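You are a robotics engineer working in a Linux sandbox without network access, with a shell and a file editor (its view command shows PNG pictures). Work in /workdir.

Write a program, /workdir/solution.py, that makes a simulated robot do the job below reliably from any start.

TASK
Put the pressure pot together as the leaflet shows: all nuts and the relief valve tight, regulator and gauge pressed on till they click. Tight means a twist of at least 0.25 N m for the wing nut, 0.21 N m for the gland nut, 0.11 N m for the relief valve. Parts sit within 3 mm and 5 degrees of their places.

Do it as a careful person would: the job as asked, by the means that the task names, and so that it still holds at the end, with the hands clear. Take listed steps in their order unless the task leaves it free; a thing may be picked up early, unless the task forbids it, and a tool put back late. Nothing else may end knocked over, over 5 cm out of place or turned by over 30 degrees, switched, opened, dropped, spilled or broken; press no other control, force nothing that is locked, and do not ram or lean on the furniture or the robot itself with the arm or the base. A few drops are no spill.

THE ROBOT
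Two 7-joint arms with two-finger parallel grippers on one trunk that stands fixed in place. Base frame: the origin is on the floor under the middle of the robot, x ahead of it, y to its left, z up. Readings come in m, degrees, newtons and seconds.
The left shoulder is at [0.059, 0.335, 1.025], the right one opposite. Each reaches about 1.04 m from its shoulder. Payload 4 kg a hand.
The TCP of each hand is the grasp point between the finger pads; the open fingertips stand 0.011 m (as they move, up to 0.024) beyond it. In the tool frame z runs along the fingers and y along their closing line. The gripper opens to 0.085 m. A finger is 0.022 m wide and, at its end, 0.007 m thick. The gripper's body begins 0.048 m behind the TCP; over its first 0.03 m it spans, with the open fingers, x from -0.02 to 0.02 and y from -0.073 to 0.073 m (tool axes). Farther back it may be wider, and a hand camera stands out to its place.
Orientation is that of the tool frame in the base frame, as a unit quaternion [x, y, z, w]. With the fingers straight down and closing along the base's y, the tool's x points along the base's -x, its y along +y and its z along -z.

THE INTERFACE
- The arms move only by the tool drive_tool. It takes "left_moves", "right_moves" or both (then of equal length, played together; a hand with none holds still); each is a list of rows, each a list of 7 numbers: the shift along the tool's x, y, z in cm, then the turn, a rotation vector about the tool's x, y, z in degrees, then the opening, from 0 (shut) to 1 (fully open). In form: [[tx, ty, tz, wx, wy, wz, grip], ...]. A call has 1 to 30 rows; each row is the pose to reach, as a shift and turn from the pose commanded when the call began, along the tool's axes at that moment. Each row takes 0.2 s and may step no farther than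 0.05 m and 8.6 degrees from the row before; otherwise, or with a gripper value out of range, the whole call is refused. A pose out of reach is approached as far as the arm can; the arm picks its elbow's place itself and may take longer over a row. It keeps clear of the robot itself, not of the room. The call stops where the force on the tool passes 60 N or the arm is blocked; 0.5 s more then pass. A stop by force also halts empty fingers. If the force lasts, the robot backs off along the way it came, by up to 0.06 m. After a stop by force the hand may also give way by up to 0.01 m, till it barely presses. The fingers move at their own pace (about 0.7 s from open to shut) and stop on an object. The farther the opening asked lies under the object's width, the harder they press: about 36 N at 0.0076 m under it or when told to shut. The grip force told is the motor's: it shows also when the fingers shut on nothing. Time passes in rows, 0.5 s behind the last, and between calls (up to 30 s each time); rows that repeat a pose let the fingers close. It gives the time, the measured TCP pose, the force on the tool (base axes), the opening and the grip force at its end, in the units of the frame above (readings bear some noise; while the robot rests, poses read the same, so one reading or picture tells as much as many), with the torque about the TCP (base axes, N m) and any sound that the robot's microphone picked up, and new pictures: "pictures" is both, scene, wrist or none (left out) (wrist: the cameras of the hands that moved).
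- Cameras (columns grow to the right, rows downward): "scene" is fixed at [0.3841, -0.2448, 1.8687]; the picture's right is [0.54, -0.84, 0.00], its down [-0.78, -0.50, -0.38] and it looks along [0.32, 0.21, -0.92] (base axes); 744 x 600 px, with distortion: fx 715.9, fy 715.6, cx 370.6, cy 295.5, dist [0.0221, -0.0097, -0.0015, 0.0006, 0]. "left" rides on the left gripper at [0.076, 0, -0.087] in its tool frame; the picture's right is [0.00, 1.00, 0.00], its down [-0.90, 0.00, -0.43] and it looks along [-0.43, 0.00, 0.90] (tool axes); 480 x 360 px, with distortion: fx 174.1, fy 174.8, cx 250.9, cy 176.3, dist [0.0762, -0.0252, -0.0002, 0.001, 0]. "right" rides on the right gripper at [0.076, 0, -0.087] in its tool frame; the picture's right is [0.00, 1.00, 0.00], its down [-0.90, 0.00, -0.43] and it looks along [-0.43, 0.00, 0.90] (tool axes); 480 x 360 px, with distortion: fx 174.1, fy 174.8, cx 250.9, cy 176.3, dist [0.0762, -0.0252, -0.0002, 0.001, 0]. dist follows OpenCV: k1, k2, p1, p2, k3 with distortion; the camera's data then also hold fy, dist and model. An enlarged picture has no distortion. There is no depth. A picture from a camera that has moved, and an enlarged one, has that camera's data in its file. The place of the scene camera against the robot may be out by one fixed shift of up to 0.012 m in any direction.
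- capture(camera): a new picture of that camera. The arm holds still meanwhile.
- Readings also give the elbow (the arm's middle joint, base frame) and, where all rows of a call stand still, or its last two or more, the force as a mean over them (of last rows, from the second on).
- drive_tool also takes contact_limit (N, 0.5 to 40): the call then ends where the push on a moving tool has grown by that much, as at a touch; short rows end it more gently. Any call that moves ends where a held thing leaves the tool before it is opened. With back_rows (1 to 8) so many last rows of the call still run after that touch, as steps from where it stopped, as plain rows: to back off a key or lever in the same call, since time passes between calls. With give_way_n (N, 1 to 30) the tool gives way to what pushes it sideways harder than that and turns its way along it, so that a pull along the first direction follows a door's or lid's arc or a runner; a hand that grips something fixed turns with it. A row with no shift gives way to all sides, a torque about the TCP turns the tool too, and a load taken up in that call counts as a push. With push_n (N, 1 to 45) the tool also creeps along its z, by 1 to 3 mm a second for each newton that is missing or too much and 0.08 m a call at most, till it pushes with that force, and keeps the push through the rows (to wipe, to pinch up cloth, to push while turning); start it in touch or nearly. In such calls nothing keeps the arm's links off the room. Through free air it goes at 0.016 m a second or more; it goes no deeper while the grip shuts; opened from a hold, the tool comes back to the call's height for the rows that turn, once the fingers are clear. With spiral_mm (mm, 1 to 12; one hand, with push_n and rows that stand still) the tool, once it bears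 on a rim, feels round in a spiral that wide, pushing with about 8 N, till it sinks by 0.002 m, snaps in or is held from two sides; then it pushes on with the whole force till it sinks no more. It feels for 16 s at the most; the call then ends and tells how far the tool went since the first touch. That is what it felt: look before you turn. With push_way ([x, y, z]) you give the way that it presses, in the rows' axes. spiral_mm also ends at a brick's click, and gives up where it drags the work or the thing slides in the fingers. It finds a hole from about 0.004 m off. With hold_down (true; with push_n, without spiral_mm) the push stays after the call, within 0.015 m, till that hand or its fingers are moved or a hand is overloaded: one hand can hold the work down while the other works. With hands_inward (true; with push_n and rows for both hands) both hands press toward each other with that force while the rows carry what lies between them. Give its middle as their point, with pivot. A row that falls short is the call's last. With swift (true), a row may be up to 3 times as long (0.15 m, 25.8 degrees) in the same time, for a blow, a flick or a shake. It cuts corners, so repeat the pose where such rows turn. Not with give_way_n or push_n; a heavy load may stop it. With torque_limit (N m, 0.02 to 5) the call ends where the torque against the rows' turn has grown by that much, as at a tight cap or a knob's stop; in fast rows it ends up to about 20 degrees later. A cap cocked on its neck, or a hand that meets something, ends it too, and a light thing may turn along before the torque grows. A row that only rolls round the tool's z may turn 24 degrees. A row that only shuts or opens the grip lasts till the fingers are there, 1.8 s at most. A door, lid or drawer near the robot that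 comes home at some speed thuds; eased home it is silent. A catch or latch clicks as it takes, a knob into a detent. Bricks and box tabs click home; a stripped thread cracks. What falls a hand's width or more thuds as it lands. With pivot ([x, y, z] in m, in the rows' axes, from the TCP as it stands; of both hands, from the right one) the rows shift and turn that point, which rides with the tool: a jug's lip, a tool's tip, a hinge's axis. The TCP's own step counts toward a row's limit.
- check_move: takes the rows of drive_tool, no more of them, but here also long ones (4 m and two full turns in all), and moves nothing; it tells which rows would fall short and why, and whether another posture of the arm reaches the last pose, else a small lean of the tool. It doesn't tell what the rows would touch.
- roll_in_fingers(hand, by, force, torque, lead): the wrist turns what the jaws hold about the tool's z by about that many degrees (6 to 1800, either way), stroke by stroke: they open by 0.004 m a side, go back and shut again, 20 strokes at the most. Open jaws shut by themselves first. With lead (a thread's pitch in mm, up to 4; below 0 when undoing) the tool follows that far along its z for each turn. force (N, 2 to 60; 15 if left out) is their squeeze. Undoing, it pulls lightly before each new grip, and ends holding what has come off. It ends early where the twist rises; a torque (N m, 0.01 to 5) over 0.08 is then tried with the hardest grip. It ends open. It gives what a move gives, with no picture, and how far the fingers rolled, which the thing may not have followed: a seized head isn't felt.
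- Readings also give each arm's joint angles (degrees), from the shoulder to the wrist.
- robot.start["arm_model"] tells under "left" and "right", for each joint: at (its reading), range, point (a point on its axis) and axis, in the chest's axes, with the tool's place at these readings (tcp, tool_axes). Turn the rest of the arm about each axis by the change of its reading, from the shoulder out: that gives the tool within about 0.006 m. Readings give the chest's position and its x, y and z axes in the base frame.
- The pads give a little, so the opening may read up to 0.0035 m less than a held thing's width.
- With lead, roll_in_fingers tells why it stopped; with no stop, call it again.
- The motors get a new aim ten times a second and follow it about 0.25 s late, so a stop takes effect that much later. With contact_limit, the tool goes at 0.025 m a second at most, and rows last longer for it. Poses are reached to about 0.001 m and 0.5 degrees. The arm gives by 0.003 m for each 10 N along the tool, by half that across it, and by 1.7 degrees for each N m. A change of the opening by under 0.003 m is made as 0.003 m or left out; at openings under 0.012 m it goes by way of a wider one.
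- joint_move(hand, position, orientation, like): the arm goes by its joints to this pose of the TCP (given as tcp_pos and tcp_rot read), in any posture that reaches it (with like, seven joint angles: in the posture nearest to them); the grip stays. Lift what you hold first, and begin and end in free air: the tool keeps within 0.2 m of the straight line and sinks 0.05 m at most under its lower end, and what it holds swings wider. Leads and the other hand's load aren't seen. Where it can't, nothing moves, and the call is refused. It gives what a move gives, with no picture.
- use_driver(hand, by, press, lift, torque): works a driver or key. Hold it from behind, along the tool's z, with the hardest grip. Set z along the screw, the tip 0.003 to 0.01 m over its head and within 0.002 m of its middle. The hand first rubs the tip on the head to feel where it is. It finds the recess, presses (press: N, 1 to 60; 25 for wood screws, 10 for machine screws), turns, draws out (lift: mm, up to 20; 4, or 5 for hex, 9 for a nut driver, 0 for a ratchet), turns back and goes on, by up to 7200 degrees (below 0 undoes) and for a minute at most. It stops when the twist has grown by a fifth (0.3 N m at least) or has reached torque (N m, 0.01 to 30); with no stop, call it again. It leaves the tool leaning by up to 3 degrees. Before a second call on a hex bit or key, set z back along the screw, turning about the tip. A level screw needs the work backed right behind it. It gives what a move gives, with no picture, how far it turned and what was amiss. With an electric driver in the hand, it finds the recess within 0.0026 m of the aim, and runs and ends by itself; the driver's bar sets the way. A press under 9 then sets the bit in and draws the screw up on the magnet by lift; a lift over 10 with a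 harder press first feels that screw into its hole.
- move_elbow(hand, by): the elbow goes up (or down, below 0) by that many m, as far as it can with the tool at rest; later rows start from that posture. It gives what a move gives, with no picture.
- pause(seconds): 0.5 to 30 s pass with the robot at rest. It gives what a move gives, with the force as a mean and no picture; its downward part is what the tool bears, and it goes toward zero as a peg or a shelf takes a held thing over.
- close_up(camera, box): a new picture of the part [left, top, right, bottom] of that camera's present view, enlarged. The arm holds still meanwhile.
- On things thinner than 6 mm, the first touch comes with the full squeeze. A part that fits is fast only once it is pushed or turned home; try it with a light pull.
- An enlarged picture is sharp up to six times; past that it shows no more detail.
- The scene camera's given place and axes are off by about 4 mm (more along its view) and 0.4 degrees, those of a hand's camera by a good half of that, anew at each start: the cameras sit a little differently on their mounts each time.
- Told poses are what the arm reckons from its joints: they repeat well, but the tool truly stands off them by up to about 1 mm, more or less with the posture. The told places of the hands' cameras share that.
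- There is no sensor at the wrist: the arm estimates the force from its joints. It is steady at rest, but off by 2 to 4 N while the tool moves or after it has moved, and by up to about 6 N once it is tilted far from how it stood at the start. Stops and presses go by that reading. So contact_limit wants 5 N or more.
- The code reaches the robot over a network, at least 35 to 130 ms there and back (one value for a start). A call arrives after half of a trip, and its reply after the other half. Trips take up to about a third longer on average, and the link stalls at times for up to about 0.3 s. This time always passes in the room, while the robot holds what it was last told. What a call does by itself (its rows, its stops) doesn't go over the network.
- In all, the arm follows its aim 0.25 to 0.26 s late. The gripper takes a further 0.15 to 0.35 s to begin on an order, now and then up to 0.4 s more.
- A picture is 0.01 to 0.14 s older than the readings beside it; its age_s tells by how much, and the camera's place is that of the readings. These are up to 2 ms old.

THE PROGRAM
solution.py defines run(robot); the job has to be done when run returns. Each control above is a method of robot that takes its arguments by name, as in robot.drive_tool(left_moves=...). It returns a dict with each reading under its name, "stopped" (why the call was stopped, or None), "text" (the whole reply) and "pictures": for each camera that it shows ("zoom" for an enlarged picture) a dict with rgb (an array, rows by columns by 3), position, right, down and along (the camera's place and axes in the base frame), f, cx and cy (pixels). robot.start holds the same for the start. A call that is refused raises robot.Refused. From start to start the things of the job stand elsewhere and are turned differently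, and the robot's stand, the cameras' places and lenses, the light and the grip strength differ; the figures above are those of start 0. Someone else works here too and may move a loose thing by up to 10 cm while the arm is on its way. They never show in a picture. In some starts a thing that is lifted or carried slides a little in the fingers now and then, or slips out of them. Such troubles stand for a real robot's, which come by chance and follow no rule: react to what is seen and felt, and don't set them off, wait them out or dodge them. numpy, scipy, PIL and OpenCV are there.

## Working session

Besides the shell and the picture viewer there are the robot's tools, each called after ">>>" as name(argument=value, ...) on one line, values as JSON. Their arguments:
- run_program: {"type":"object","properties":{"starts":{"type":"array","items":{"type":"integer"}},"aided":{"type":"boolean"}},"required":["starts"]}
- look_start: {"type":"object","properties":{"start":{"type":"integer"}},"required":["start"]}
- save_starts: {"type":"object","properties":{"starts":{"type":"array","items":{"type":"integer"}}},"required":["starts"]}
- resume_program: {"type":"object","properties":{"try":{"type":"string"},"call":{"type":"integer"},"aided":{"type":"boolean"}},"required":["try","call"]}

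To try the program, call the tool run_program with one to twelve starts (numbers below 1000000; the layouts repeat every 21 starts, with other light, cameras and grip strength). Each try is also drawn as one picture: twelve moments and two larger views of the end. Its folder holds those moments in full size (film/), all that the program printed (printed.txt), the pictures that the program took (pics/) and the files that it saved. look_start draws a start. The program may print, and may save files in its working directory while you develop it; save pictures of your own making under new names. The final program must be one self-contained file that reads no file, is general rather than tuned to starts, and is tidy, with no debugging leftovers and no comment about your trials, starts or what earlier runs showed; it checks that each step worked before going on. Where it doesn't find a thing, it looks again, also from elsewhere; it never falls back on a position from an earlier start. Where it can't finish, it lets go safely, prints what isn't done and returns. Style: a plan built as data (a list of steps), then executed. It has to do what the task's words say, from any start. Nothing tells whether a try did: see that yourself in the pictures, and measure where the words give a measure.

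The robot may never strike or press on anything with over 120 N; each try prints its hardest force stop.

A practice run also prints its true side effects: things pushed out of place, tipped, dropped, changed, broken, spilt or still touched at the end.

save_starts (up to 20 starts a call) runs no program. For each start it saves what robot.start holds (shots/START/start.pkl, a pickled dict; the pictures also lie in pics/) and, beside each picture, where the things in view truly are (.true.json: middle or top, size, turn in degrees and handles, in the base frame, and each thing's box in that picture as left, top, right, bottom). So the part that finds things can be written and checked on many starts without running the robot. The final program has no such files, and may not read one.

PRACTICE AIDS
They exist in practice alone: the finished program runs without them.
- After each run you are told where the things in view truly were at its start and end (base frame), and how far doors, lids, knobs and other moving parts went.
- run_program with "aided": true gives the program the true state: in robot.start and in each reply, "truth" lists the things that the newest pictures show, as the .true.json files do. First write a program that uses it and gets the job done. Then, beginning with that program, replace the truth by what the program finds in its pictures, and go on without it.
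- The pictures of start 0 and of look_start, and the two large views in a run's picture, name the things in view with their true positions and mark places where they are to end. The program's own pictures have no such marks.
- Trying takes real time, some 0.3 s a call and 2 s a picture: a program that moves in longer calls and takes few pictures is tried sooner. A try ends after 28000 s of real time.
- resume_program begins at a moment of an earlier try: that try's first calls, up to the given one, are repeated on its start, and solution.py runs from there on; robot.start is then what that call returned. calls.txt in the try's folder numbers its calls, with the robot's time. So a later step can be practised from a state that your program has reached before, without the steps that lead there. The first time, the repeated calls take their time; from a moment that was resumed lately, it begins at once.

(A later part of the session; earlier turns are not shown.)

```bash
cd /workdir; cat > solution.py <<'E'
import numpy as np
def run(robot):
    for box in ([140,10,300,130],[260,0,460,140],[160,90,310,230],[290,70,460,200],[140,0,460,240],[100,280,230,410],[290,240,440,380],[440,220,600,345],[460,110,570,210],[60,455,200,560],[170,400,300,500]):
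        r=robot.close_up(camera='scene',box=box)
        p=r['pictures']['zoom']
        print({k:(v.shape if k=='rgb' else v) for k,v in p.items()})
    print(r['text'])
E
```

```text
(no output)
```

>>> run_program(starts=[5])

```text
start 5: the program ran to its end; ended at 1 s after 11 calls; force stops 0; side effects: none; picture: runs/003_start5/film.png
truly, at the start (base frame, m): pressure pot middle [0.672, -0.011, 0.803], turned -89.0 degrees; pot liner middle [0.763, -0.197, 0.787], turned -95.0 degrees; lid gasket middle [0.779, -0.389, 0.754], turned -94.0 degrees; pot lid middle [0.826, 0.274, 0.757], turned -88.0 degrees; pick-up tube middle [0.637, 0.436, 0.824], turned -98.0 degrees; clamp washer middle [0.58, -0.198, 0.758], turned -94.0 degrees; clamp washer middle [0.576, -0.263, 0.758], turned -94.0 degrees; clamp washer middle [0.571, -0.328, 0.758], turned -94.0 degrees; wing nut middle [0.635, -0.202, 0.758], turned -94.0 degrees; wing nut middle [0.631, -0.267, 0.758], turned -94.0 degrees; wing nut middle [0.626, -0.332, 0.758], turned -94.0 degrees; gland nut middle [0.628, 0.373, 0.756], turned -98.0 degrees; relief valve middle [0.621, 0.322, 0.766], turned -98.0 degrees; air regulator middle [0.614, 0.274, 0.777], turned -98.0 degrees; air gauge middle [0.604, 0.208, 0.766], turned -98.0 degrees; fittings block middle [0.62, 0.317, 0.762], turned -98.0 degrees
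truly, at the end (base frame, m): pressure pot middle [0.672, -0.011, 0.803], turned -89.0 degrees; pot liner middle [0.763, -0.197, 0.787], turned -95.0 degrees; lid gasket middle [0.779, -0.389, 0.754], turned -94.0 degrees; pot lid middle [0.826, 0.274, 0.757], turned -88.0 degrees; pick-up tube middle [0.637, 0.436, 0.824], turned -98.0 degrees; clamp washer middle [0.58, -0.198, 0.758], turned -94.0 degrees; clamp washer middle [0.576, -0.263, 0.758], turned -94.0 degrees; clamp washer middle [0.571, -0.328, 0.758], turned -94.0 degrees; wing nut middle [0.635, -0.202, 0.758], turned -94.0 degrees; wing nut middle [0.631, -0.267, 0.758], turned -94.0 degrees; wing nut middle [0.626, -0.332, 0.758], turned -94.0 degrees; gland nut middle [0.628, 0.373, 0.756], turned -98.0 degrees; relief valve middle [0.621, 0.322, 0.766], turned -98.0 degrees; air regulator middle [0.614, 0.274, 0.777], turned -98.0 degrees; air gauge middle [0.604, 0.208, 0.766], turned -98.0 degrees; fittings block middle [0.62, 0.317, 0.762], turned -98.0 degrees
0.3289]), 'along': array([ 0.2745, -0.1811, -0.9444]), 'f': 2667.8, 'cx': 411.3, 'cy': 1136.6, 'age_s': 0.042, 'rgb': (603, 744, 3)}
{'position': array([0.3931, 0.1732, 1.848 ]), 'right': array([-0.5507, -0.8347,  0.    ]), 'down': array([-0.7883,  0.5201, -0.3289]), 'along': array([ 0.2745, -0.1811, -0.9444]), 'f': 3089.6, 'cx': 956.3, 'cy': 884.6, 'age_s': 0.049, 'rgb': (603, 744, 3)}
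{'position': array([0.3931, 0.1732, 1.848 ]), 'right': array([-0.5507, -0.8347,  0.    ]), 'down': array([-0.7883,  0.5201, -0.3289]), 'along': array([ 0.2745, -0.1811, -0.9444]), 'f': 3135.4, 'cx': 352.7, 'cy': 1002.7, 'age_s': 0.045, 'rgb': (603, 744, 3)}
{'position': array([0.3931, 0.1732, 1.848 ]), 'right': array([-0.5507, -0.8347,  0.    ]), 'down': array([-0.7883,  0.5201, -0.3289]), 'along': array([ 0.2745, -0.1811, -0.9444]), 'f': 1666.8, 'cx': 535.9, 'cy': 708.2, 'age_s': 0.052, 'rgb': (603, 744, 3)}
{'position': array([0.3931, 0.1732, 1.848 ]), 'right': array([-0.5507, -0.8347,  0.    ]), 'down': array([-0.7883,  0.5201, -0.3289]), 'along': array([ 0.2745, -0.1811, -0.9444]), 'f': 3319.0, 'cx': 1324.0, 'cy': 71.7, 'age_s': 0.049, 'rgb': (603, 744, 3)}
{'position': array([0.3931, 0.1732, 1.848 ]), 'right': array([-0.5507, -0.8347,  0.    ]), 'down': array([-0.7883,  0.5201, -0.3289]), 'along': array([ 0.2745, -0.1811, -0.9444]), 'f': 3080.6, 'cx': 396.2, 'cy': 238.7, 'age_s': 0.036, 'rgb': (603, 744, 3)}
{'position': array([0.3931, 0.1732, 1.848 ]), 'right': array([-0.5507, -0.8347,  0.    ]), 'down': array([-0.7883,  0.5201, -0.3289]), 'along': array([ 0.2745, -0.1811, -0.9444]), 'f': 3339.5, 'cx': -323.7, 'cy': 361.7, 'age_s': 0.033, 'rgb': (603, 744, 3)}
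{'position': array([0.3931, 0.1732, 1.848 ]), 'right': array([-0.5507, -0.8347,  0.    ]), 'down': array([-0.7883,  0.5201, -0.3289]), 'along': array([ 0.2745, -0.1811, -0.9444]), 'f': 4325.5, 'cx': -498.4, 'cy': 1118.0, 'age_s': 0.053, 'rgb': (603, 744, 3)}
{'position': array([0.3931, 0.1732, 1.848 ]), 'right': array([-0.5507, -0.8347,  0.    ]), 'down': array([-0.7883,  0.5201, -0.3289]), 'along': array([ 0.2745, -0.1811, -0.9444]), 'f': 3819.3, 'cx': 1652.3, 'cy': -828.5, 'age_s': 0.027, 'rgb': (603, 744, 3)}
{'position': array([0.3931, 0.1732, 1.848 ]), 'right': array([-0.5507, -0.8347,  0.    ]), 'down': array([-0.7883,  0.5201, -0.3289]), 'along': array([ 0.2745, -0.1811, -0.9444]), 'f': 4100.8, 'cx': 1148.2, 'cy': -583.9, 'age_s': 0.024, 'rgb': (603, 744, 3)}
5.73 times; it has an f, cx and cy of its own
```

```bash
cd /workdir; ls runs/003_start5 runs/003_start5/*/; cat runs/003_start5/calls.txt; cd runs/003_start5/pics; python3 -c "
import cv2,glob,numpy as np
f=sorted(glob.glob('*zoom*.png'));print(f)
ims=[cv2.imread(x) for x in f]
cv2.imwrite('/tmp/a.png',np.vstack([np.hstack(ims[0:2]),np.hstack(ims[2:4])]))
cv2.imwrite('/tmp/b.png',np.vstack([np.hstack(ims[5:8]),np.hstack(ims[8:11])]))
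"
```

```text
runs/003_start5:
calls.txt
film
film.png
pics
printed.txt
solution.py

runs/003_start5/film/:
00_0s.png
01_0s.png
02_0s.png
03_0s.png
04_0s.png
05_0s.png
06_1s.png
07_1s.png
08_1s.png
09_1s.png
10_1s.png
11_1s.png

runs/003_start5/pics/:
000_left.json
000_left.png
000_right.json
000_right.png
000_scene.json
000_scene.png
001_zoom.json
001_zoom.png
002_zoom.json
002_zoom.png
003_zoom.json
003_zoom.png
004_zoom.json
004_zoom.png
005_zoom.json
005_zoom.png
006_zoom.json
006_zoom.png
007_zoom.json
007_zoom.png
008_zoom.json
008_zoom.png
009_zoom.json
009_zoom.png
010_zoom.json
010_zoom.png
011_zoom.json
011_zoom.png
1 0.1 s close_up
2 0.2 s close_up
3 0.4 s close_up
4 0.5 s close_up
5 0.6 s close_up
6 0.8 s close_up
7 0.9 s close_up
8 1.0 s close_up
9 1.1 s close_up
10 1.3 s close_up
11 1.4 s close_up
['001_zoom.png', '002_zoom.png', '003_zoom.png', '004_zoom.png', '005_zoom.png', '006_zoom.png', '007_zoom.png', '008_zoom.png', '009_zoom.png', '010_zoom.png', '011_zoom.png']
```

View /tmp/a.png

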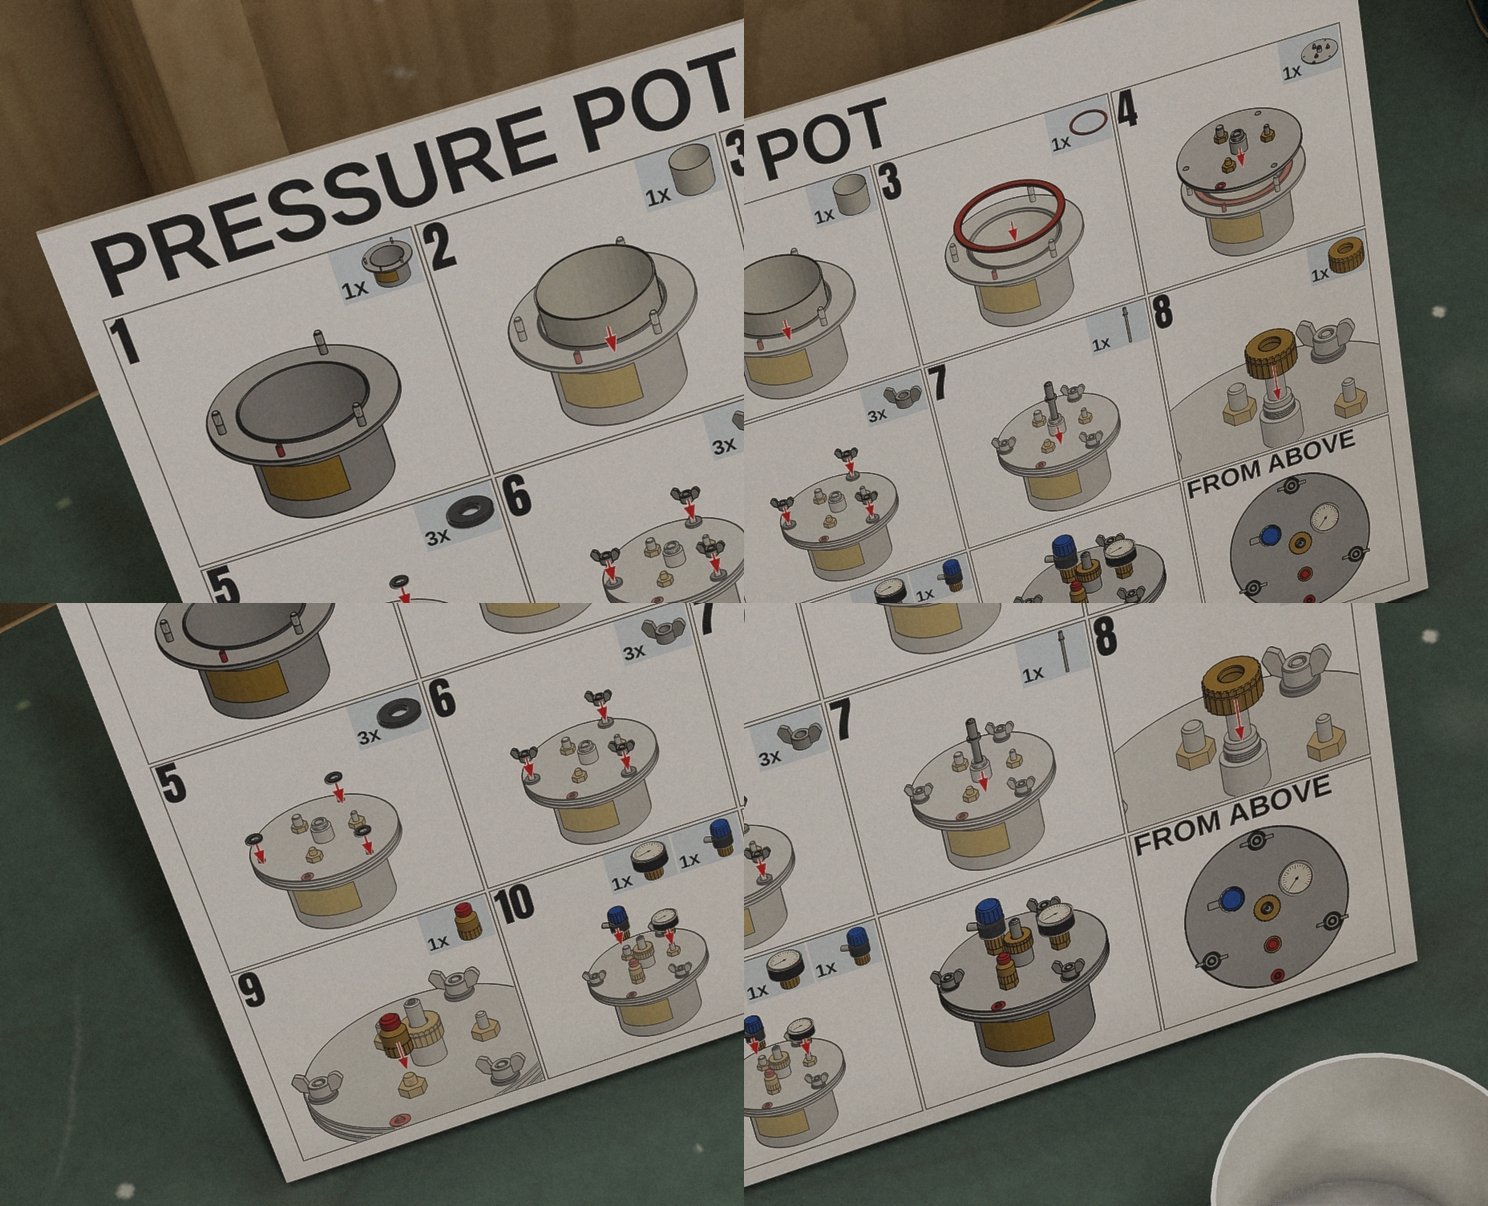

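View /tmp/b.png

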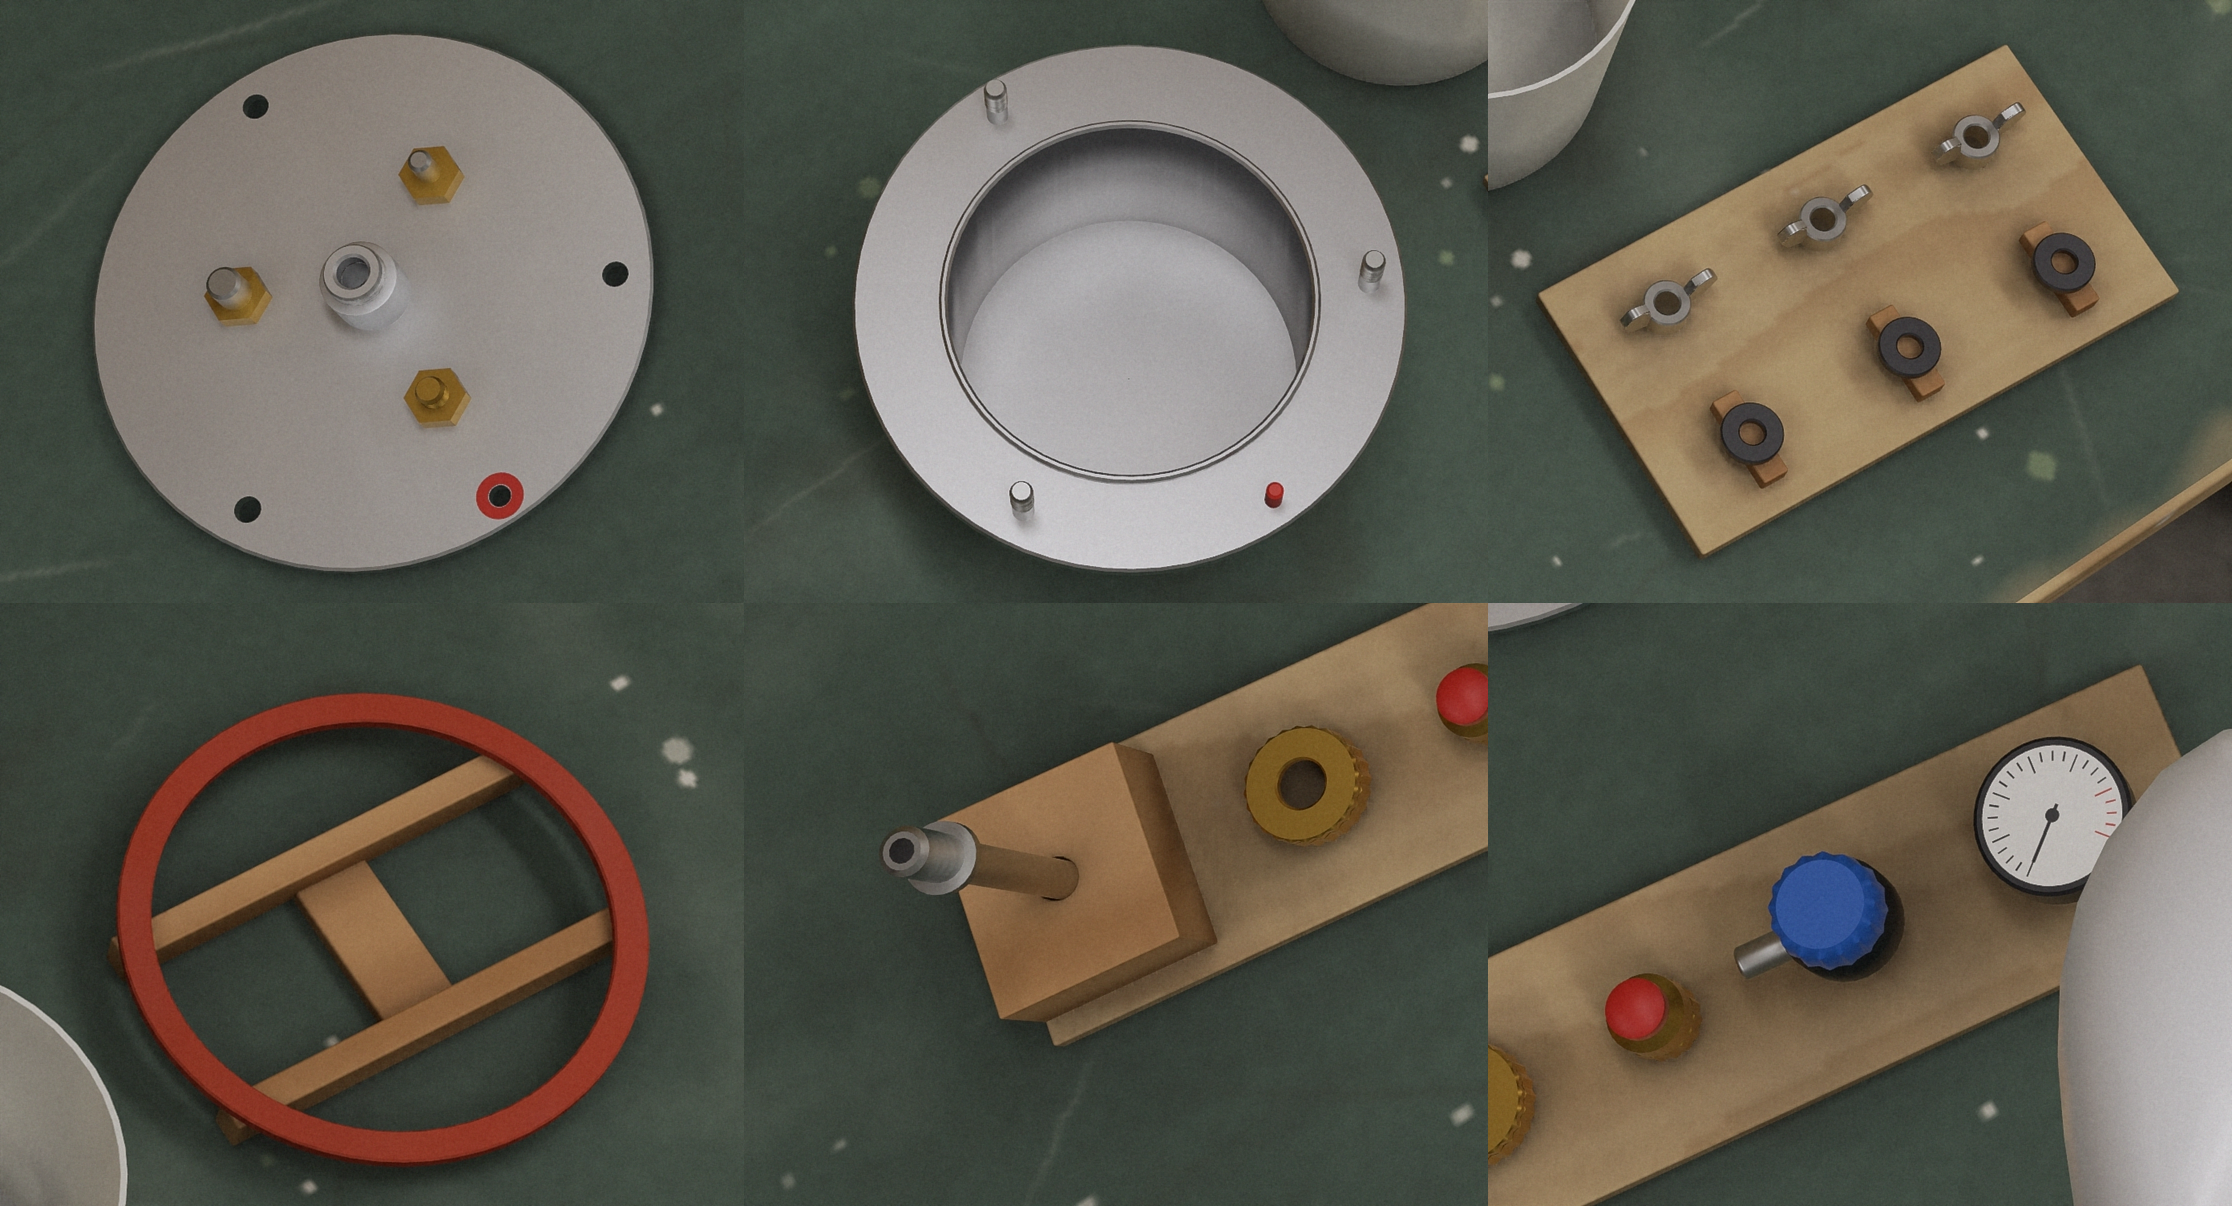

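View /workdir/runs/003_start5/film.png

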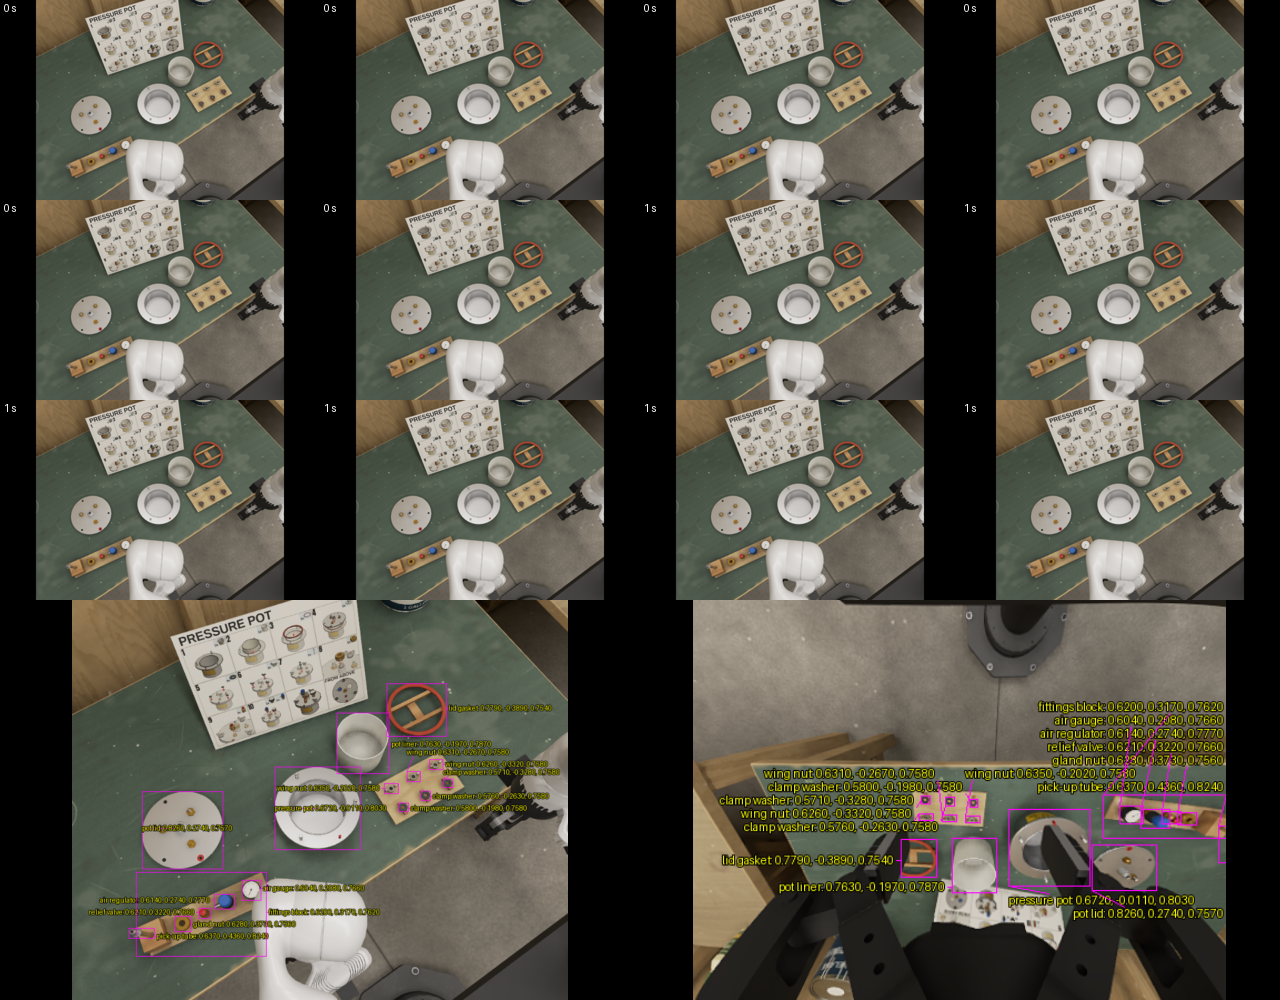

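```bash
cd /workdir; cat > /tmp/m.py <<'E'
import pickle, json, numpy as np, cv2
seen={}
for i in range(40):
    for c in ['scene','left','right']:
        for t in json.load(open(f'shots/{i}/pics/000_{c}.true.json'))['things']:
            seen.setdefault(t['name'],set()).add((tuple(t['size']),tuple(t['foot_top_z']),tuple(sorted(t.keys()))))
for k,v in seen.items():
    print(k)
    for x in v: print('   ',x)
E
python3 /tmp/m.py; cat runs/003_start5/pics/001_zoom.json; cat runs/003_start5/printed.txt | tail -5
```

```text
pressure pot
    ((0.192, 0.192, 0.126), (0.74, 0.865), ('box', 'centre', 'foot_top_z', 'name', 'size', 'tilt', 'yaw'))
pot liner
    ((0.122, 0.122, 0.095), (0.74, 0.835), ('box', 'centre', 'foot_top_z', 'name', 'size', 'tilt', 'yaw'))
lid gasket
    ((0.153, 0.153, 0.004), (0.752, 0.756), ('box', 'centre', 'foot_top_z', 'name', 'size', 'tilt', 'yaw'))
pot lid
    ((0.192, 0.192, 0.034), (0.74, 0.774), ('box', 'centre', 'foot_top_z', 'name', 'size', 'tilt', 'yaw'))
pick-up tube
    ((0.018, 0.018, 0.152), (0.748, 0.9), ('centre', 'foot_top_z', 'name', 'size', 'tilt', 'yaw'))
    ((0.018, 0.018, 0.152), (0.748, 0.9), ('box', 'centre', 'foot_top_z', 'name', 'size', 'tilt', 'yaw'))
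clamp washer
    ((0.022, 0.022, 0.004), (0.756, 0.76), ('box', 'centre', 'foot_top_z', 'name', 'size', 'tilt', 'yaw'))
    ((0.022, 0.022, 0.004), (0.756, 0.76), ('centre', 'foot_top_z', 'name', 'size', 'tilt', 'yaw'))
wing nut
    ((0.038, 0.017, 0.02), (0.748, 0.768), ('box', 'centre', 'foot_top_z', 'name', 'size', 'tilt', 'yaw'))
gland nut
    ((0.031, 0.031, 0.016), (0.748, 0.763), ('box', 'centre', 'foot_top_z', 'name', 'size', 'tilt', 'yaw'))
relief valve
    ((0.02, 0.02, 0.036), (0.748, 0.784), ('box', 'centre', 'foot_top_z', 'name', 'size', 'tilt', 'yaw'))
air regulator
    ((0.043, 0.03, 0.058), (0.748, 0.806), ('box', 'centre', 'foot_top_z', 'name', 'size', 'tilt', 'yaw'))
air gauge
    ((0.041, 0.041, 0.037), (0.748, 0.785), ('box', 'centre', 'foot_top_z', 'name', 'size', 'tilt', 'yaw'))
    ((0.041, 0.041, 0.037), (0.748, 0.785), ('centre', 'foot_top_z', 'name', 'size', 'tilt', 'yaw'))
fittings block
    ((0.29, 0.07, 0.045), (0.74, 0.785), ('box', 'centre', 'foot_top_z', 'name', 'size', 'tilt', 'yaw'))
nut board
    ((0.2, 0.11, 0.016), (0.74, 0.756), ('box', 'centre', 'foot_top_z', 'name', 'size', 'tilt', 'yaw'))
{"position": [0.3931, 0.1732, 1.848], "right": [-0.5507, -0.8347, 0.0], "down": [-0.7883, 0.5201, -0.3289], "along": [0.2745, -0.1811, -0.9444], "f": 3339.5, "cx": 1072.4, "cy": 1348.9, "age_s": 0.035}{'position': array([0.3931, 0.1732, 1.848 ]), 'right': array([-0.5507, -0.8347,  0.    ]), 'down': array([-0.7883,  0.5201, -0.3289]), 'along': array([ 0.2745, -0.1811, -0.9444]), 'f': 3339.5, 'cx': -323.7, 'cy': 361.7, 'age_s': 0.033, 'rgb': (603, 744, 3)}
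{'position': array([0.3931, 0.1732, 1.848 ]), 'right': array([-0.5507, -0.8347,  0.    ]), 'down': array([-0.7883,  0.5201, -0.3289]), 'along': array([ 0.2745, -0.1811, -0.9444]), 'f': 4325.5, 'cx': -498.4, 'cy': 1118.0, 'age_s': 0.053, 'rgb': (603, 744, 3)}
{'position': array([0.3931, 0.1732, 1.848 ]), 'right': array([-0.5507, -0.8347,  0.    ]), 'down': array([-0.7883,  0.5201, -0.3289]), 'along': array([ 0.2745, -0.1811, -0.9444]), 'f': 3819.3, 'cx': 1652.3, 'cy': -828.5, 'age_s': 0.027, 'rgb': (603, 744, 3)}
{'position': array([0.3931, 0.1732, 1.848 ]), 'right': array([-0.5507, -0.8347,  0.    ]), 'down': array([-0.7883,  0.5201, -0.3289]), 'along': array([ 0.2745, -0.1811, -0.9444]), 'f': 4100.8, 'cx': 1148.2, 'cy': -583.9, 'age_s': 0.024, 'rgb': (603, 744, 3)}
5.73 times; it has an f, cx and cy of its own
```

```bash
cd /workdir; mkdir -p dev; cat > dev/base0.py <<'E'
import numpy as np, cv2, pickle
from scipy.spatial.transform import Rotation as Rot
DOWN = np.diag([-1.0, 1.0, -1.0])
def down(yaw=0.0, tilt=0.0, toward=0.0):
    """tool pointing down, turned by yaw, leaning by tilt so that it points out along the bearing"""
    ax = np.array([np.sin(np.radians(toward)), -np.cos(np.radians(toward)), 0])
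    return Rot.from_rotvec(ax*np.radians(tilt)).as_matrix() @ Rot.from_euler('z', yaw, degrees=True).as_matrix() @ DOWN
class Bot:
    def __init__(s, robot):
        s.r = robot; s.last = robot.start; s.grip = {h: min(1,robot.start[h+'_finger_gap']/0.085) for h in ('left','right')}
    def pose(s, h):
        return np.array(s.last[h+'_tcp_pos']), Rot.from_quat(s.last[h+'_tcp_rot']).as_matrix()
    def call(s, name, **k):
        r = getattr(s.r, name)(**k)
        if 'left_tcp_pos' in r: s.last = r
        return r
    def rows(s, h, p, R, step=0.04, turn=8, grip=None):
        p0, R0 = s.pose(h)
        d = R0.T @ (np.array(p)-p0); w = Rot.from_matrix(R0.T @ R).as_rotvec(degrees=True)
        n = int(max(1, np.ceil(np.linalg.norm(d)/step), np.ceil(np.linalg.norm(w)/turn)))
        g = s.grip[h] if grip is None else grip
        return [[*map(float,d*100*i/n), *map(float,w*i/n), float(g)] for i in range(1, n+1)]
    def go(s, h, p, R=None, step=0.04, turn=8, grip=None, **k):
        if R is None: R = s.pose(h)[1]
        if grip is not None: s.grip[h] = grip
        while True:
            rows = s.rows(h, p, R, step, turn)
            r = s.call('drive_tool', **{h+'_moves': rows[:30]}, **k)
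            if len(rows) <= 30 or r['stopped']: return r
    def brief(s, h, tag=''):
        r = s.last; p,R = s.pose(h)
        print(tag, 't%.1f'%r['t'], np.round(p,4), 'z',np.round(R[:,2],3),'yaw %.1f'%np.degrees(np.arctan2(-R[1,0],-R[0,0])), 'F', r[h+'_contact_force'], 'M', r[h+'_moment'], 'gap', r[h+'_finger_gap'], r[h+'_grasp_force'], 'q', r[h+'_joint angles'], r['stopped'])
E
cat dev/base0.py > solution.py; cat >> solution.py <<'E'
def run(robot):
    b=Bot(robot)
    for h,p in [('right',(0.70,0,0.87)),('right',(0.68,-0.03,0.87)),('right',(0.78,0,0.87)),('left',(0.83,0.27,0.76)),('left',(0.78,0.27,0.76))]:
        rows=b.rows(h,p,down(),step=4,turn=700)
        r=robot.check_move(**{h+'_moves':rows})
        print(h,p,r['text'])
    r=b.go('right',(0.60,-0.25,0.95),down(),pictures='both'); print(r['text'])
    for i in range(3):
        r=b.go('right',(0.60,-0.25,0.95),down()); b.brief('right')
    r=b.go('right',(0.60,-0.25,0.95),down(90)); b.brief('right')
    r=b.go('right',(0.60,-0.25,0.95),down(170)); b.brief('right')
    r=b.go('right',(0.60,-0.25,0.95),down(0)); b.brief('right')
    r=b.go('right',(0.60,-0.25,0.95),down(-60)); b.brief('right')
    r=b.go('right',(0.66,-0.03,0.92),down(0),pictures='both'); b.brief('right')
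    r=b.go('right',(0.70,-0.03,0.92),down(0)); b.brief('right')
    r=b.go('right',(0.75,-0.03,0.92),down(0),pictures='both'); b.brief('right');print(r['text'])
E
```

```text
(no output)
```

>>> run_program(starts=[5], aided=true)

```text
start 5: the program ran to its end; ended at 19 s after 16 calls; force stops 0; side effects: none; picture: runs/004_start5/film.png
truly, at the start (base frame, m): pressure pot middle [0.672, -0.011, 0.803], turned -89.0 degrees; pot liner middle [0.763, -0.197, 0.787], turned -95.0 degrees; lid gasket middle [0.779, -0.389, 0.754], turned -94.0 degrees; pot lid middle [0.826, 0.274, 0.757], turned -88.0 degrees; pick-up tube middle [0.637, 0.436, 0.824], turned -98.0 degrees; clamp washer middle [0.58, -0.198, 0.758], turned -94.0 degrees; clamp washer middle [0.576, -0.263, 0.758], turned -94.0 degrees; clamp washer middle [0.571, -0.328, 0.758], turned -94.0 degrees; wing nut middle [0.635, -0.202, 0.758], turned -94.0 degrees; wing nut middle [0.631, -0.267, 0.758], turned -94.0 degrees; wing nut middle [0.626, -0.332, 0.758], turned -94.0 degrees; gland nut middle [0.628, 0.373, 0.756], turned -98.0 degrees; relief valve middle [0.621, 0.322, 0.766], turned -98.0 degrees; air regulator middle [0.614, 0.274, 0.777], turned -98.0 degrees; air gauge middle [0.604, 0.208, 0.766], turned -98.0 degrees; fittings block middle [0.62, 0.317, 0.762], turned -98.0 degrees
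truly, at the end (base frame, m): pressure pot middle [0.672, -0.011, 0.803], turned -89.0 degrees; pot liner middle [0.763, -0.197, 0.787], turned -95.0 degrees; lid gasket middle [0.779, -0.389, 0.754], turned -94.0 degrees; pot lid middle [0.826, 0.274, 0.757], turned -88.0 degrees; pick-up tube middle [0.637, 0.436, 0.824], turned -98.0 degrees; clamp washer middle [0.58, -0.198, 0.758], turned -94.0 degrees; clamp washer middle [0.576, -0.263, 0.758], turned -94.0 degrees; clamp washer middle [0.571, -0.328, 0.758], turned -94.0 degrees; wing nut middle [0.635, -0.202, 0.758], turned -94.0 degrees; wing nut middle [0.631, -0.267, 0.758], turned -94.0 degrees; wing nut middle [0.626, -0.332, 0.758], turned -94.0 degrees; gland nut middle [0.628, 0.373, 0.756], turned -98.0 degrees; relief valve middle [0.621, 0.322, 0.766], turned -98.0 degrees; air regulator middle [0.614, 0.274, 0.777], turned -98.0 degrees; air gauge middle [0.604, 0.208, 0.766], turned -98.0 degrees; nut board middle [0.604, -0.265, 0.748], turned -94.0 degrees
4.2 [ 0.5994 -0.2508  0.9505] z [ 0.002 -0.    -1.   ] yaw -0.1 F [2.0, 1.0, 0.0] M [-0.08, 0.22, -0.08] gap 0.0851 0.1 q [-10.6, 41.2, -36.5, 72.3, 24.1, 73.9, 154.4] None
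 t5.0 [ 0.6    -0.2497  0.9492] z [ 0.002 -0.    -1.   ] yaw -0.1 F [1.6, 0.5, 0.7] M [0.04, 0.2, -0.04] gap 0.0851 0.1 q [-10.5, 41.3, -36.5, 72.2, 24.2, 73.9, 154.3] None
 t7.6 [ 0.5997 -0.2508  0.9496] z [-0.003  0.005 -1.   ] yaw 50.8 F [1.8, 0.1, -0.3] M [0.01, 0.19, -0.05] gap 0.0851 0.1 q [-19.3, 79.3, -115.6, 71.6, 87.0, 117.4, 175.2] None
 t8.5 [ 0.5988 -0.2499  0.95  ] z [-0.004  0.003 -1.   ] yaw 51.3 F [0.5, 0.2, 0.4] M [0.03, 0.13, 0.01] gap 0.0851 0.1 q [-19.2, 79.2, -115.5, 71.7, 86.8, 117.4, 175.5] None
 t10.5 [ 0.5999 -0.2501  0.9498] z [ 0.008 -0.004 -1.   ] yaw -0.1 F [1.1, 0.4, -0.2] M [0.03, 0.01, -0.03] gap 0.0851 0.1 q [-23.2, 66.5, -93.4, 72.0, 68.8, 100.0, 128.5] None
 t12.7 [ 0.5995 -0.2499  0.95  ] z [-0.01  -0.001 -1.   ] yaw -60.3 F [0.8, 0.8, -1.0] M [-0.12, 0.05, 0.01] gap 0.0851 0.0 q [-22.9, 61.9, -84.9, 70.9, 61.5, 94.9, 71.9] None
 t15.7 [ 0.6594 -0.0298  0.9216] z [ 0.006  0.    -1.   ] yaw 0.3 F [2.4, 0.5, -0.9] M [-0.1, 0.36, -0.14] gap 0.0851 0.0 q [12.2, 71.6, -83.0, 34.4, 73.9, 101.1, 133.3] None
 t17.1 [ 0.6991 -0.0304  0.919 ] z [-0.004  0.006 -1.   ] yaw 0.0 F [0.8, -0.2, -0.2] M [0.0, -0.13, -0.03] gap 0.0851 0.1 q [24.6, 74.7, -78.2, 2.3, 77.1, 104.9, 152.9] None
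 t19.0 [ 0.7005 -0.0301  0.9186] z [ 0.     0.008 -1.   ] yaw -0.1 F [1.4, -0.4, -0.5] M [0.04, 0.15, -0.01] gap 0.0851 0.1 q [24.2, 74.7, -80.5, 3.3, 79.2, 104.5, 152.3] None
t: 19.0
left_tcp_pos: [0.4319, 0.1579, 1.0879]
left_tcp_rot: [0.0, 1.0, 0.0, 0.0]
left_contact_force: [0.1, -0.5, 0.0]
left_moment: [0.14, -0.05, -0.02]
left_finger_gap: 0.0851
left_grasp_force: 0.1
left_joint angles: [-8.4, 19.0, -47.0, 82.2, 13.8, 84.8, 141.8]
left_elbow: [0.1899, 0.3568, 1.4241]
right_tcp_pos: [0.7005, -0.0301, 0.9186]
right_tcp_rot: [0.001, 1.0, 0.004, 0.0]
right_contact_force: [1.4, -0.4, -0.5]
right_moment: [0.04, 0.15, -0.01]
right_finger_gap: 0.0851
right_grasp_force: 0.1
right_joint angles: [24.2, 74.7, -80.5, 3.3, 79.2, 104.5, 152.3]
right_elbow: [0.433, -0.1739, 1.142]
right hand out of reach, approached as far as the arm can: row 1 (row 1: joint 4 at its end (1 is at the shoulder); short by 0.024 m and 0.0 degrees)
right joints allow a turn about the tool's z of: [320.0, -20.0]
chest position: [0.0001, 0.0001, 1.0247]
chest axes: [[1.0, 0.0, 0.0], [0.0, 1.0, 0.0], [0.0, 0.0, 1.0]]
```

```bash
cd /workdir; head -c 5000 runs/004_start5/printed.txt
```

```text
right (0.7, 0, 0.87) every row is in reach
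right (0.68, -0.03, 0.87) every row is in reach
right (0.78, 0, 0.87) right hand would fall short: row 1 (row 1: joint 4 at its end (1 is at the shoulder); short by 0.1 m and 0.0 degrees; no clear posture reaches the last pose from here; it does with the tool turned by [21.0, -21.0, 0.0] degrees about the base axes)
left (0.83, 0.27, 0.76) left hand would fall short: row 1 (row 1: joint 4, 7 at its end (1 is at the shoulder); short by 0.056 m and 0.0 degrees; no clear posture reaches the last pose from here; it does with the tool turned by [21.0, -21.0, 0.0] degrees about the base axes)
left (0.78, 0.27, 0.76) every row is in reach
t: 2.5
left_tcp_pos: [0.4318, 0.158, 1.088]
left_tcp_rot: [0.0, 1.0, 0.0, 0.0]
left_contact_force: [-0.6, -0.8, 0.5]
left_moment: [0.14, -0.08, 0.02]
left_finger_gap: 0.0851
left_grasp_force: 0.1
left_joint angles: [-8.4, 18.9, -47.0, 82.2, 13.8, 84.8, 141.8]
left_elbow: [0.1899, 0.3568, 1.4241]
right_tcp_pos: [0.6004, -0.2497, 0.9492]
right_tcp_rot: [0.0, 1.0, 0.0, -0.001]
right_contact_force: [1.3, 2.2, 0.4]
right_moment: [-0.23, 0.12, 0.09]
right_finger_gap: 0.0851
right_grasp_force: 0.0
right_joint angles: [-10.4, 41.5, -36.5, 72.0, 24.1, 74.1, 154.4]
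right_elbow: [0.3301, -0.386, 1.342]
right joints allow a turn about the tool's z of: [360.0, -40.0]
chest position: [0.0001, 0.0002, 1.0247]
chest axes: [[1.0, 0.0, 0.0], [0.0, 1.0, -0.0001], [0.0, 0.0001, 1.0]]
 t3.4 [ 0.6003 -0.2498  0.9504] z [ 0.002 -0.    -1.   ] yaw -0.1 F [1.7, 0.8, -0.3] M [-0.06, 0.18, -0.09] gap 0.0851 0.1 q [-10.5, 41.2, -36.5, 72.2, 24.1, 74.0, 154.3] None
 t4.2 [ 0.5994 -0.2508  0.9505] z [ 0.002 -0.    -1.   ] yaw -0.1 F [2.0, 1.0, 0.0] M [-0.08, 0.22, -0.08] gap 0.0851 0.1 q [-10.6, 41.2, -36.5, 72.3, 24.1, 73.9, 154.4] None
 t5.0 [ 0.6    -0.2497  0.9492] z [ 0.002 -0.    -1.   ] yaw -0.1 F [1.6, 0.5, 0.7] M [0.04, 0.2, -0.04] gap 0.0851 0.1 q [-10.5, 41.3, -36.5, 72.2, 24.2, 73.9, 154.3] None
 t7.6 [ 0.5997 -0.2508  0.9496] z [-0.003  0.005 -1.   ] yaw 50.8 F [1.8, 0.1, -0.3] M [0.01, 0.19, -0.05] gap 0.0851 0.1 q [-19.3, 79.3, -115.6, 71.6, 87.0, 117.4, 175.2] None
 t8.5 [ 0.5988 -0.2499  0.95  ] z [-0.004  0.003 -1.   ] yaw 51.3 F [0.5, 0.2, 0.4] M [0.03, 0.13, 0.01] gap 0.0851 0.1 q [-19.2, 79.2, -115.5, 71.7, 86.8, 117.4, 175.5] None
 t10.5 [ 0.5999 -0.2501  0.9498] z [ 0.008 -0.004 -1.   ] yaw -0.1 F [1.1, 0.4, -0.2] M [0.03, 0.01, -0.03] gap 0.0851 0.1 q [-23.2, 66.5, -93.4, 72.0, 68.8, 100.0, 128.5] None
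 t12.7 [ 0.5995 -0.2499  0.95  ] z [-0.01  -0.001 -1.   ] yaw -60.3 F [0.8, 0.8, -1.0] M [-0.12, 0.05, 0.01] gap 0.0851 0.0 q [-22.9, 61.9, -84.9, 70.9, 61.5, 94.9, 71.9] None
 t15.7 [ 0.6594 -0.0298  0.9216] z [ 0.006  0.    -1.   ] yaw 0.3 F [2.4, 0.5, -0.9] M [-0.1, 0.36, -0.14] gap 0.0851 0.0 q [12.2, 71.6, -83.0, 34.4, 73.9, 101.1, 133.3] None
 t17.1 [ 0.6991 -0.0304  0.919 ] z [-0.004  0.006 -1.   ] yaw 0.0 F [0.8, -0.2, -0.2] M [0.0, -0.13, -0.03] gap 0.0851 0.1 q [24.6, 74.7, -78.2, 2.3, 77.1, 104.9, 152.9] None
 t19.0 [ 0.7005 -0.0301  0.9186] z [ 0.     0.008 -1.   ] yaw -0.1 F [1.4, -0.4, -0.5] M [0.04, 0.15, -0.01] gap 0.0851 0.1 q [24.2, 74.7, -80.5, 3.3, 79.2, 104.5, 152.3] None
t: 19.0
left_tcp_pos: [0.4319, 0.1579, 1.0879]
left_tcp_rot: [0.0, 1.0, 0.0, 0.0]
left_contact_force: [0.1, -0.5, 0.0]
left_moment: [0.14, -0.05, -0.02]
left_finger_gap: 0.0851
left_grasp_force: 0.1
left_joint angles: [-8.4, 19.0, -47.0, 82.2, 13.8, 84.8, 141.8]
left_elbow: [0.1899, 0.3568, 1.4241]
right_tcp_pos: [0.7005, -0.0301, 0.9186]
right_tcp_rot: [0.001, 1.0, 0.004, 0.0]
right_contact_force: [1.4, -0.4, -0.5]
right_moment: [0.04, 0.15, -0.01]
right_finger_gap: 0.0851
right_grasp_force: 0.1
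right_joint angles: [24.2, 74.7, -80.5, 3.3, 79.2, 104.5, 152.3]
right_elbow: [0.433, -0.1739, 1.142]
right hand out of reach, approached as far as the arm can: row 1 (row 1: joint 4 at its end (1 is at the shoulder); short by 0.024 m and 0.0 degrees)
right joints allow a turn about the tool's z of: [320.0, -20.0]
chest position: [0.0001, 0.0001, 1.0247]
chest axes: [[1.0, 0.0, 0.0], [0.0, 1.0, 0.0], [0.0, 0.0, 1.0]]
```

```bash
cd /workdir; cat dev/base0.py > solution.py; cat >> solution.py <<'E'
def run(robot):
    b=Bot(robot)
    h='right'
    r=b.go(h,(0.62,-0.1,0.92),down()); 
    P=np.array([0.62,-0.1,0.92])
    def rel(d,w=(0,0,0),n=1,hold=0):
        global P
        rows=[[d[0]/10*i/n,d[1]/10*i/n,d[2]/10*i/n,w[0]*i/n,w[1]*i/n,w[2]*i/n,1] for i in range(1,n+1)]
        b.call('drive_tool',right_moves=rows+[rows[-1]]*hold)
        p,R=b.pose(h)
        print(d,w,n,hold,'t%.1f'%b.last['t'],np.round((p-np.array([0.62,-0.1,0.92]))*1000,1),np.round(Rot.from_matrix(R@DOWN.T).as_rotvec(degrees=True),2),b.last['right_contact_force'],b.last['right_moment'],b.last['right_joint angles'])
    rel((0,0,0));rel((0,0,0))
    b.call('pause',seconds=2); b.brief(h)
    for i in range(8): rel((0.3,0,0))
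    for i in range(8): rel((-0.3,0,0))
    for i in range(4): rel((0,0.5,0))
    for i in range(4): rel((0,-0.5,0))
    for i in range(3): rel((0,0,10),n=2,hold=2)
    for i in range(3): rel((0,0,-10),n=2,hold=2)
    for i in range(3): rel((0,0,0),(0,0,20),n=2,hold=2)
    for i in range(3): rel((0,0,0),(0,0,-20),n=2,hold=2)
E
```

```text
(no output)
```

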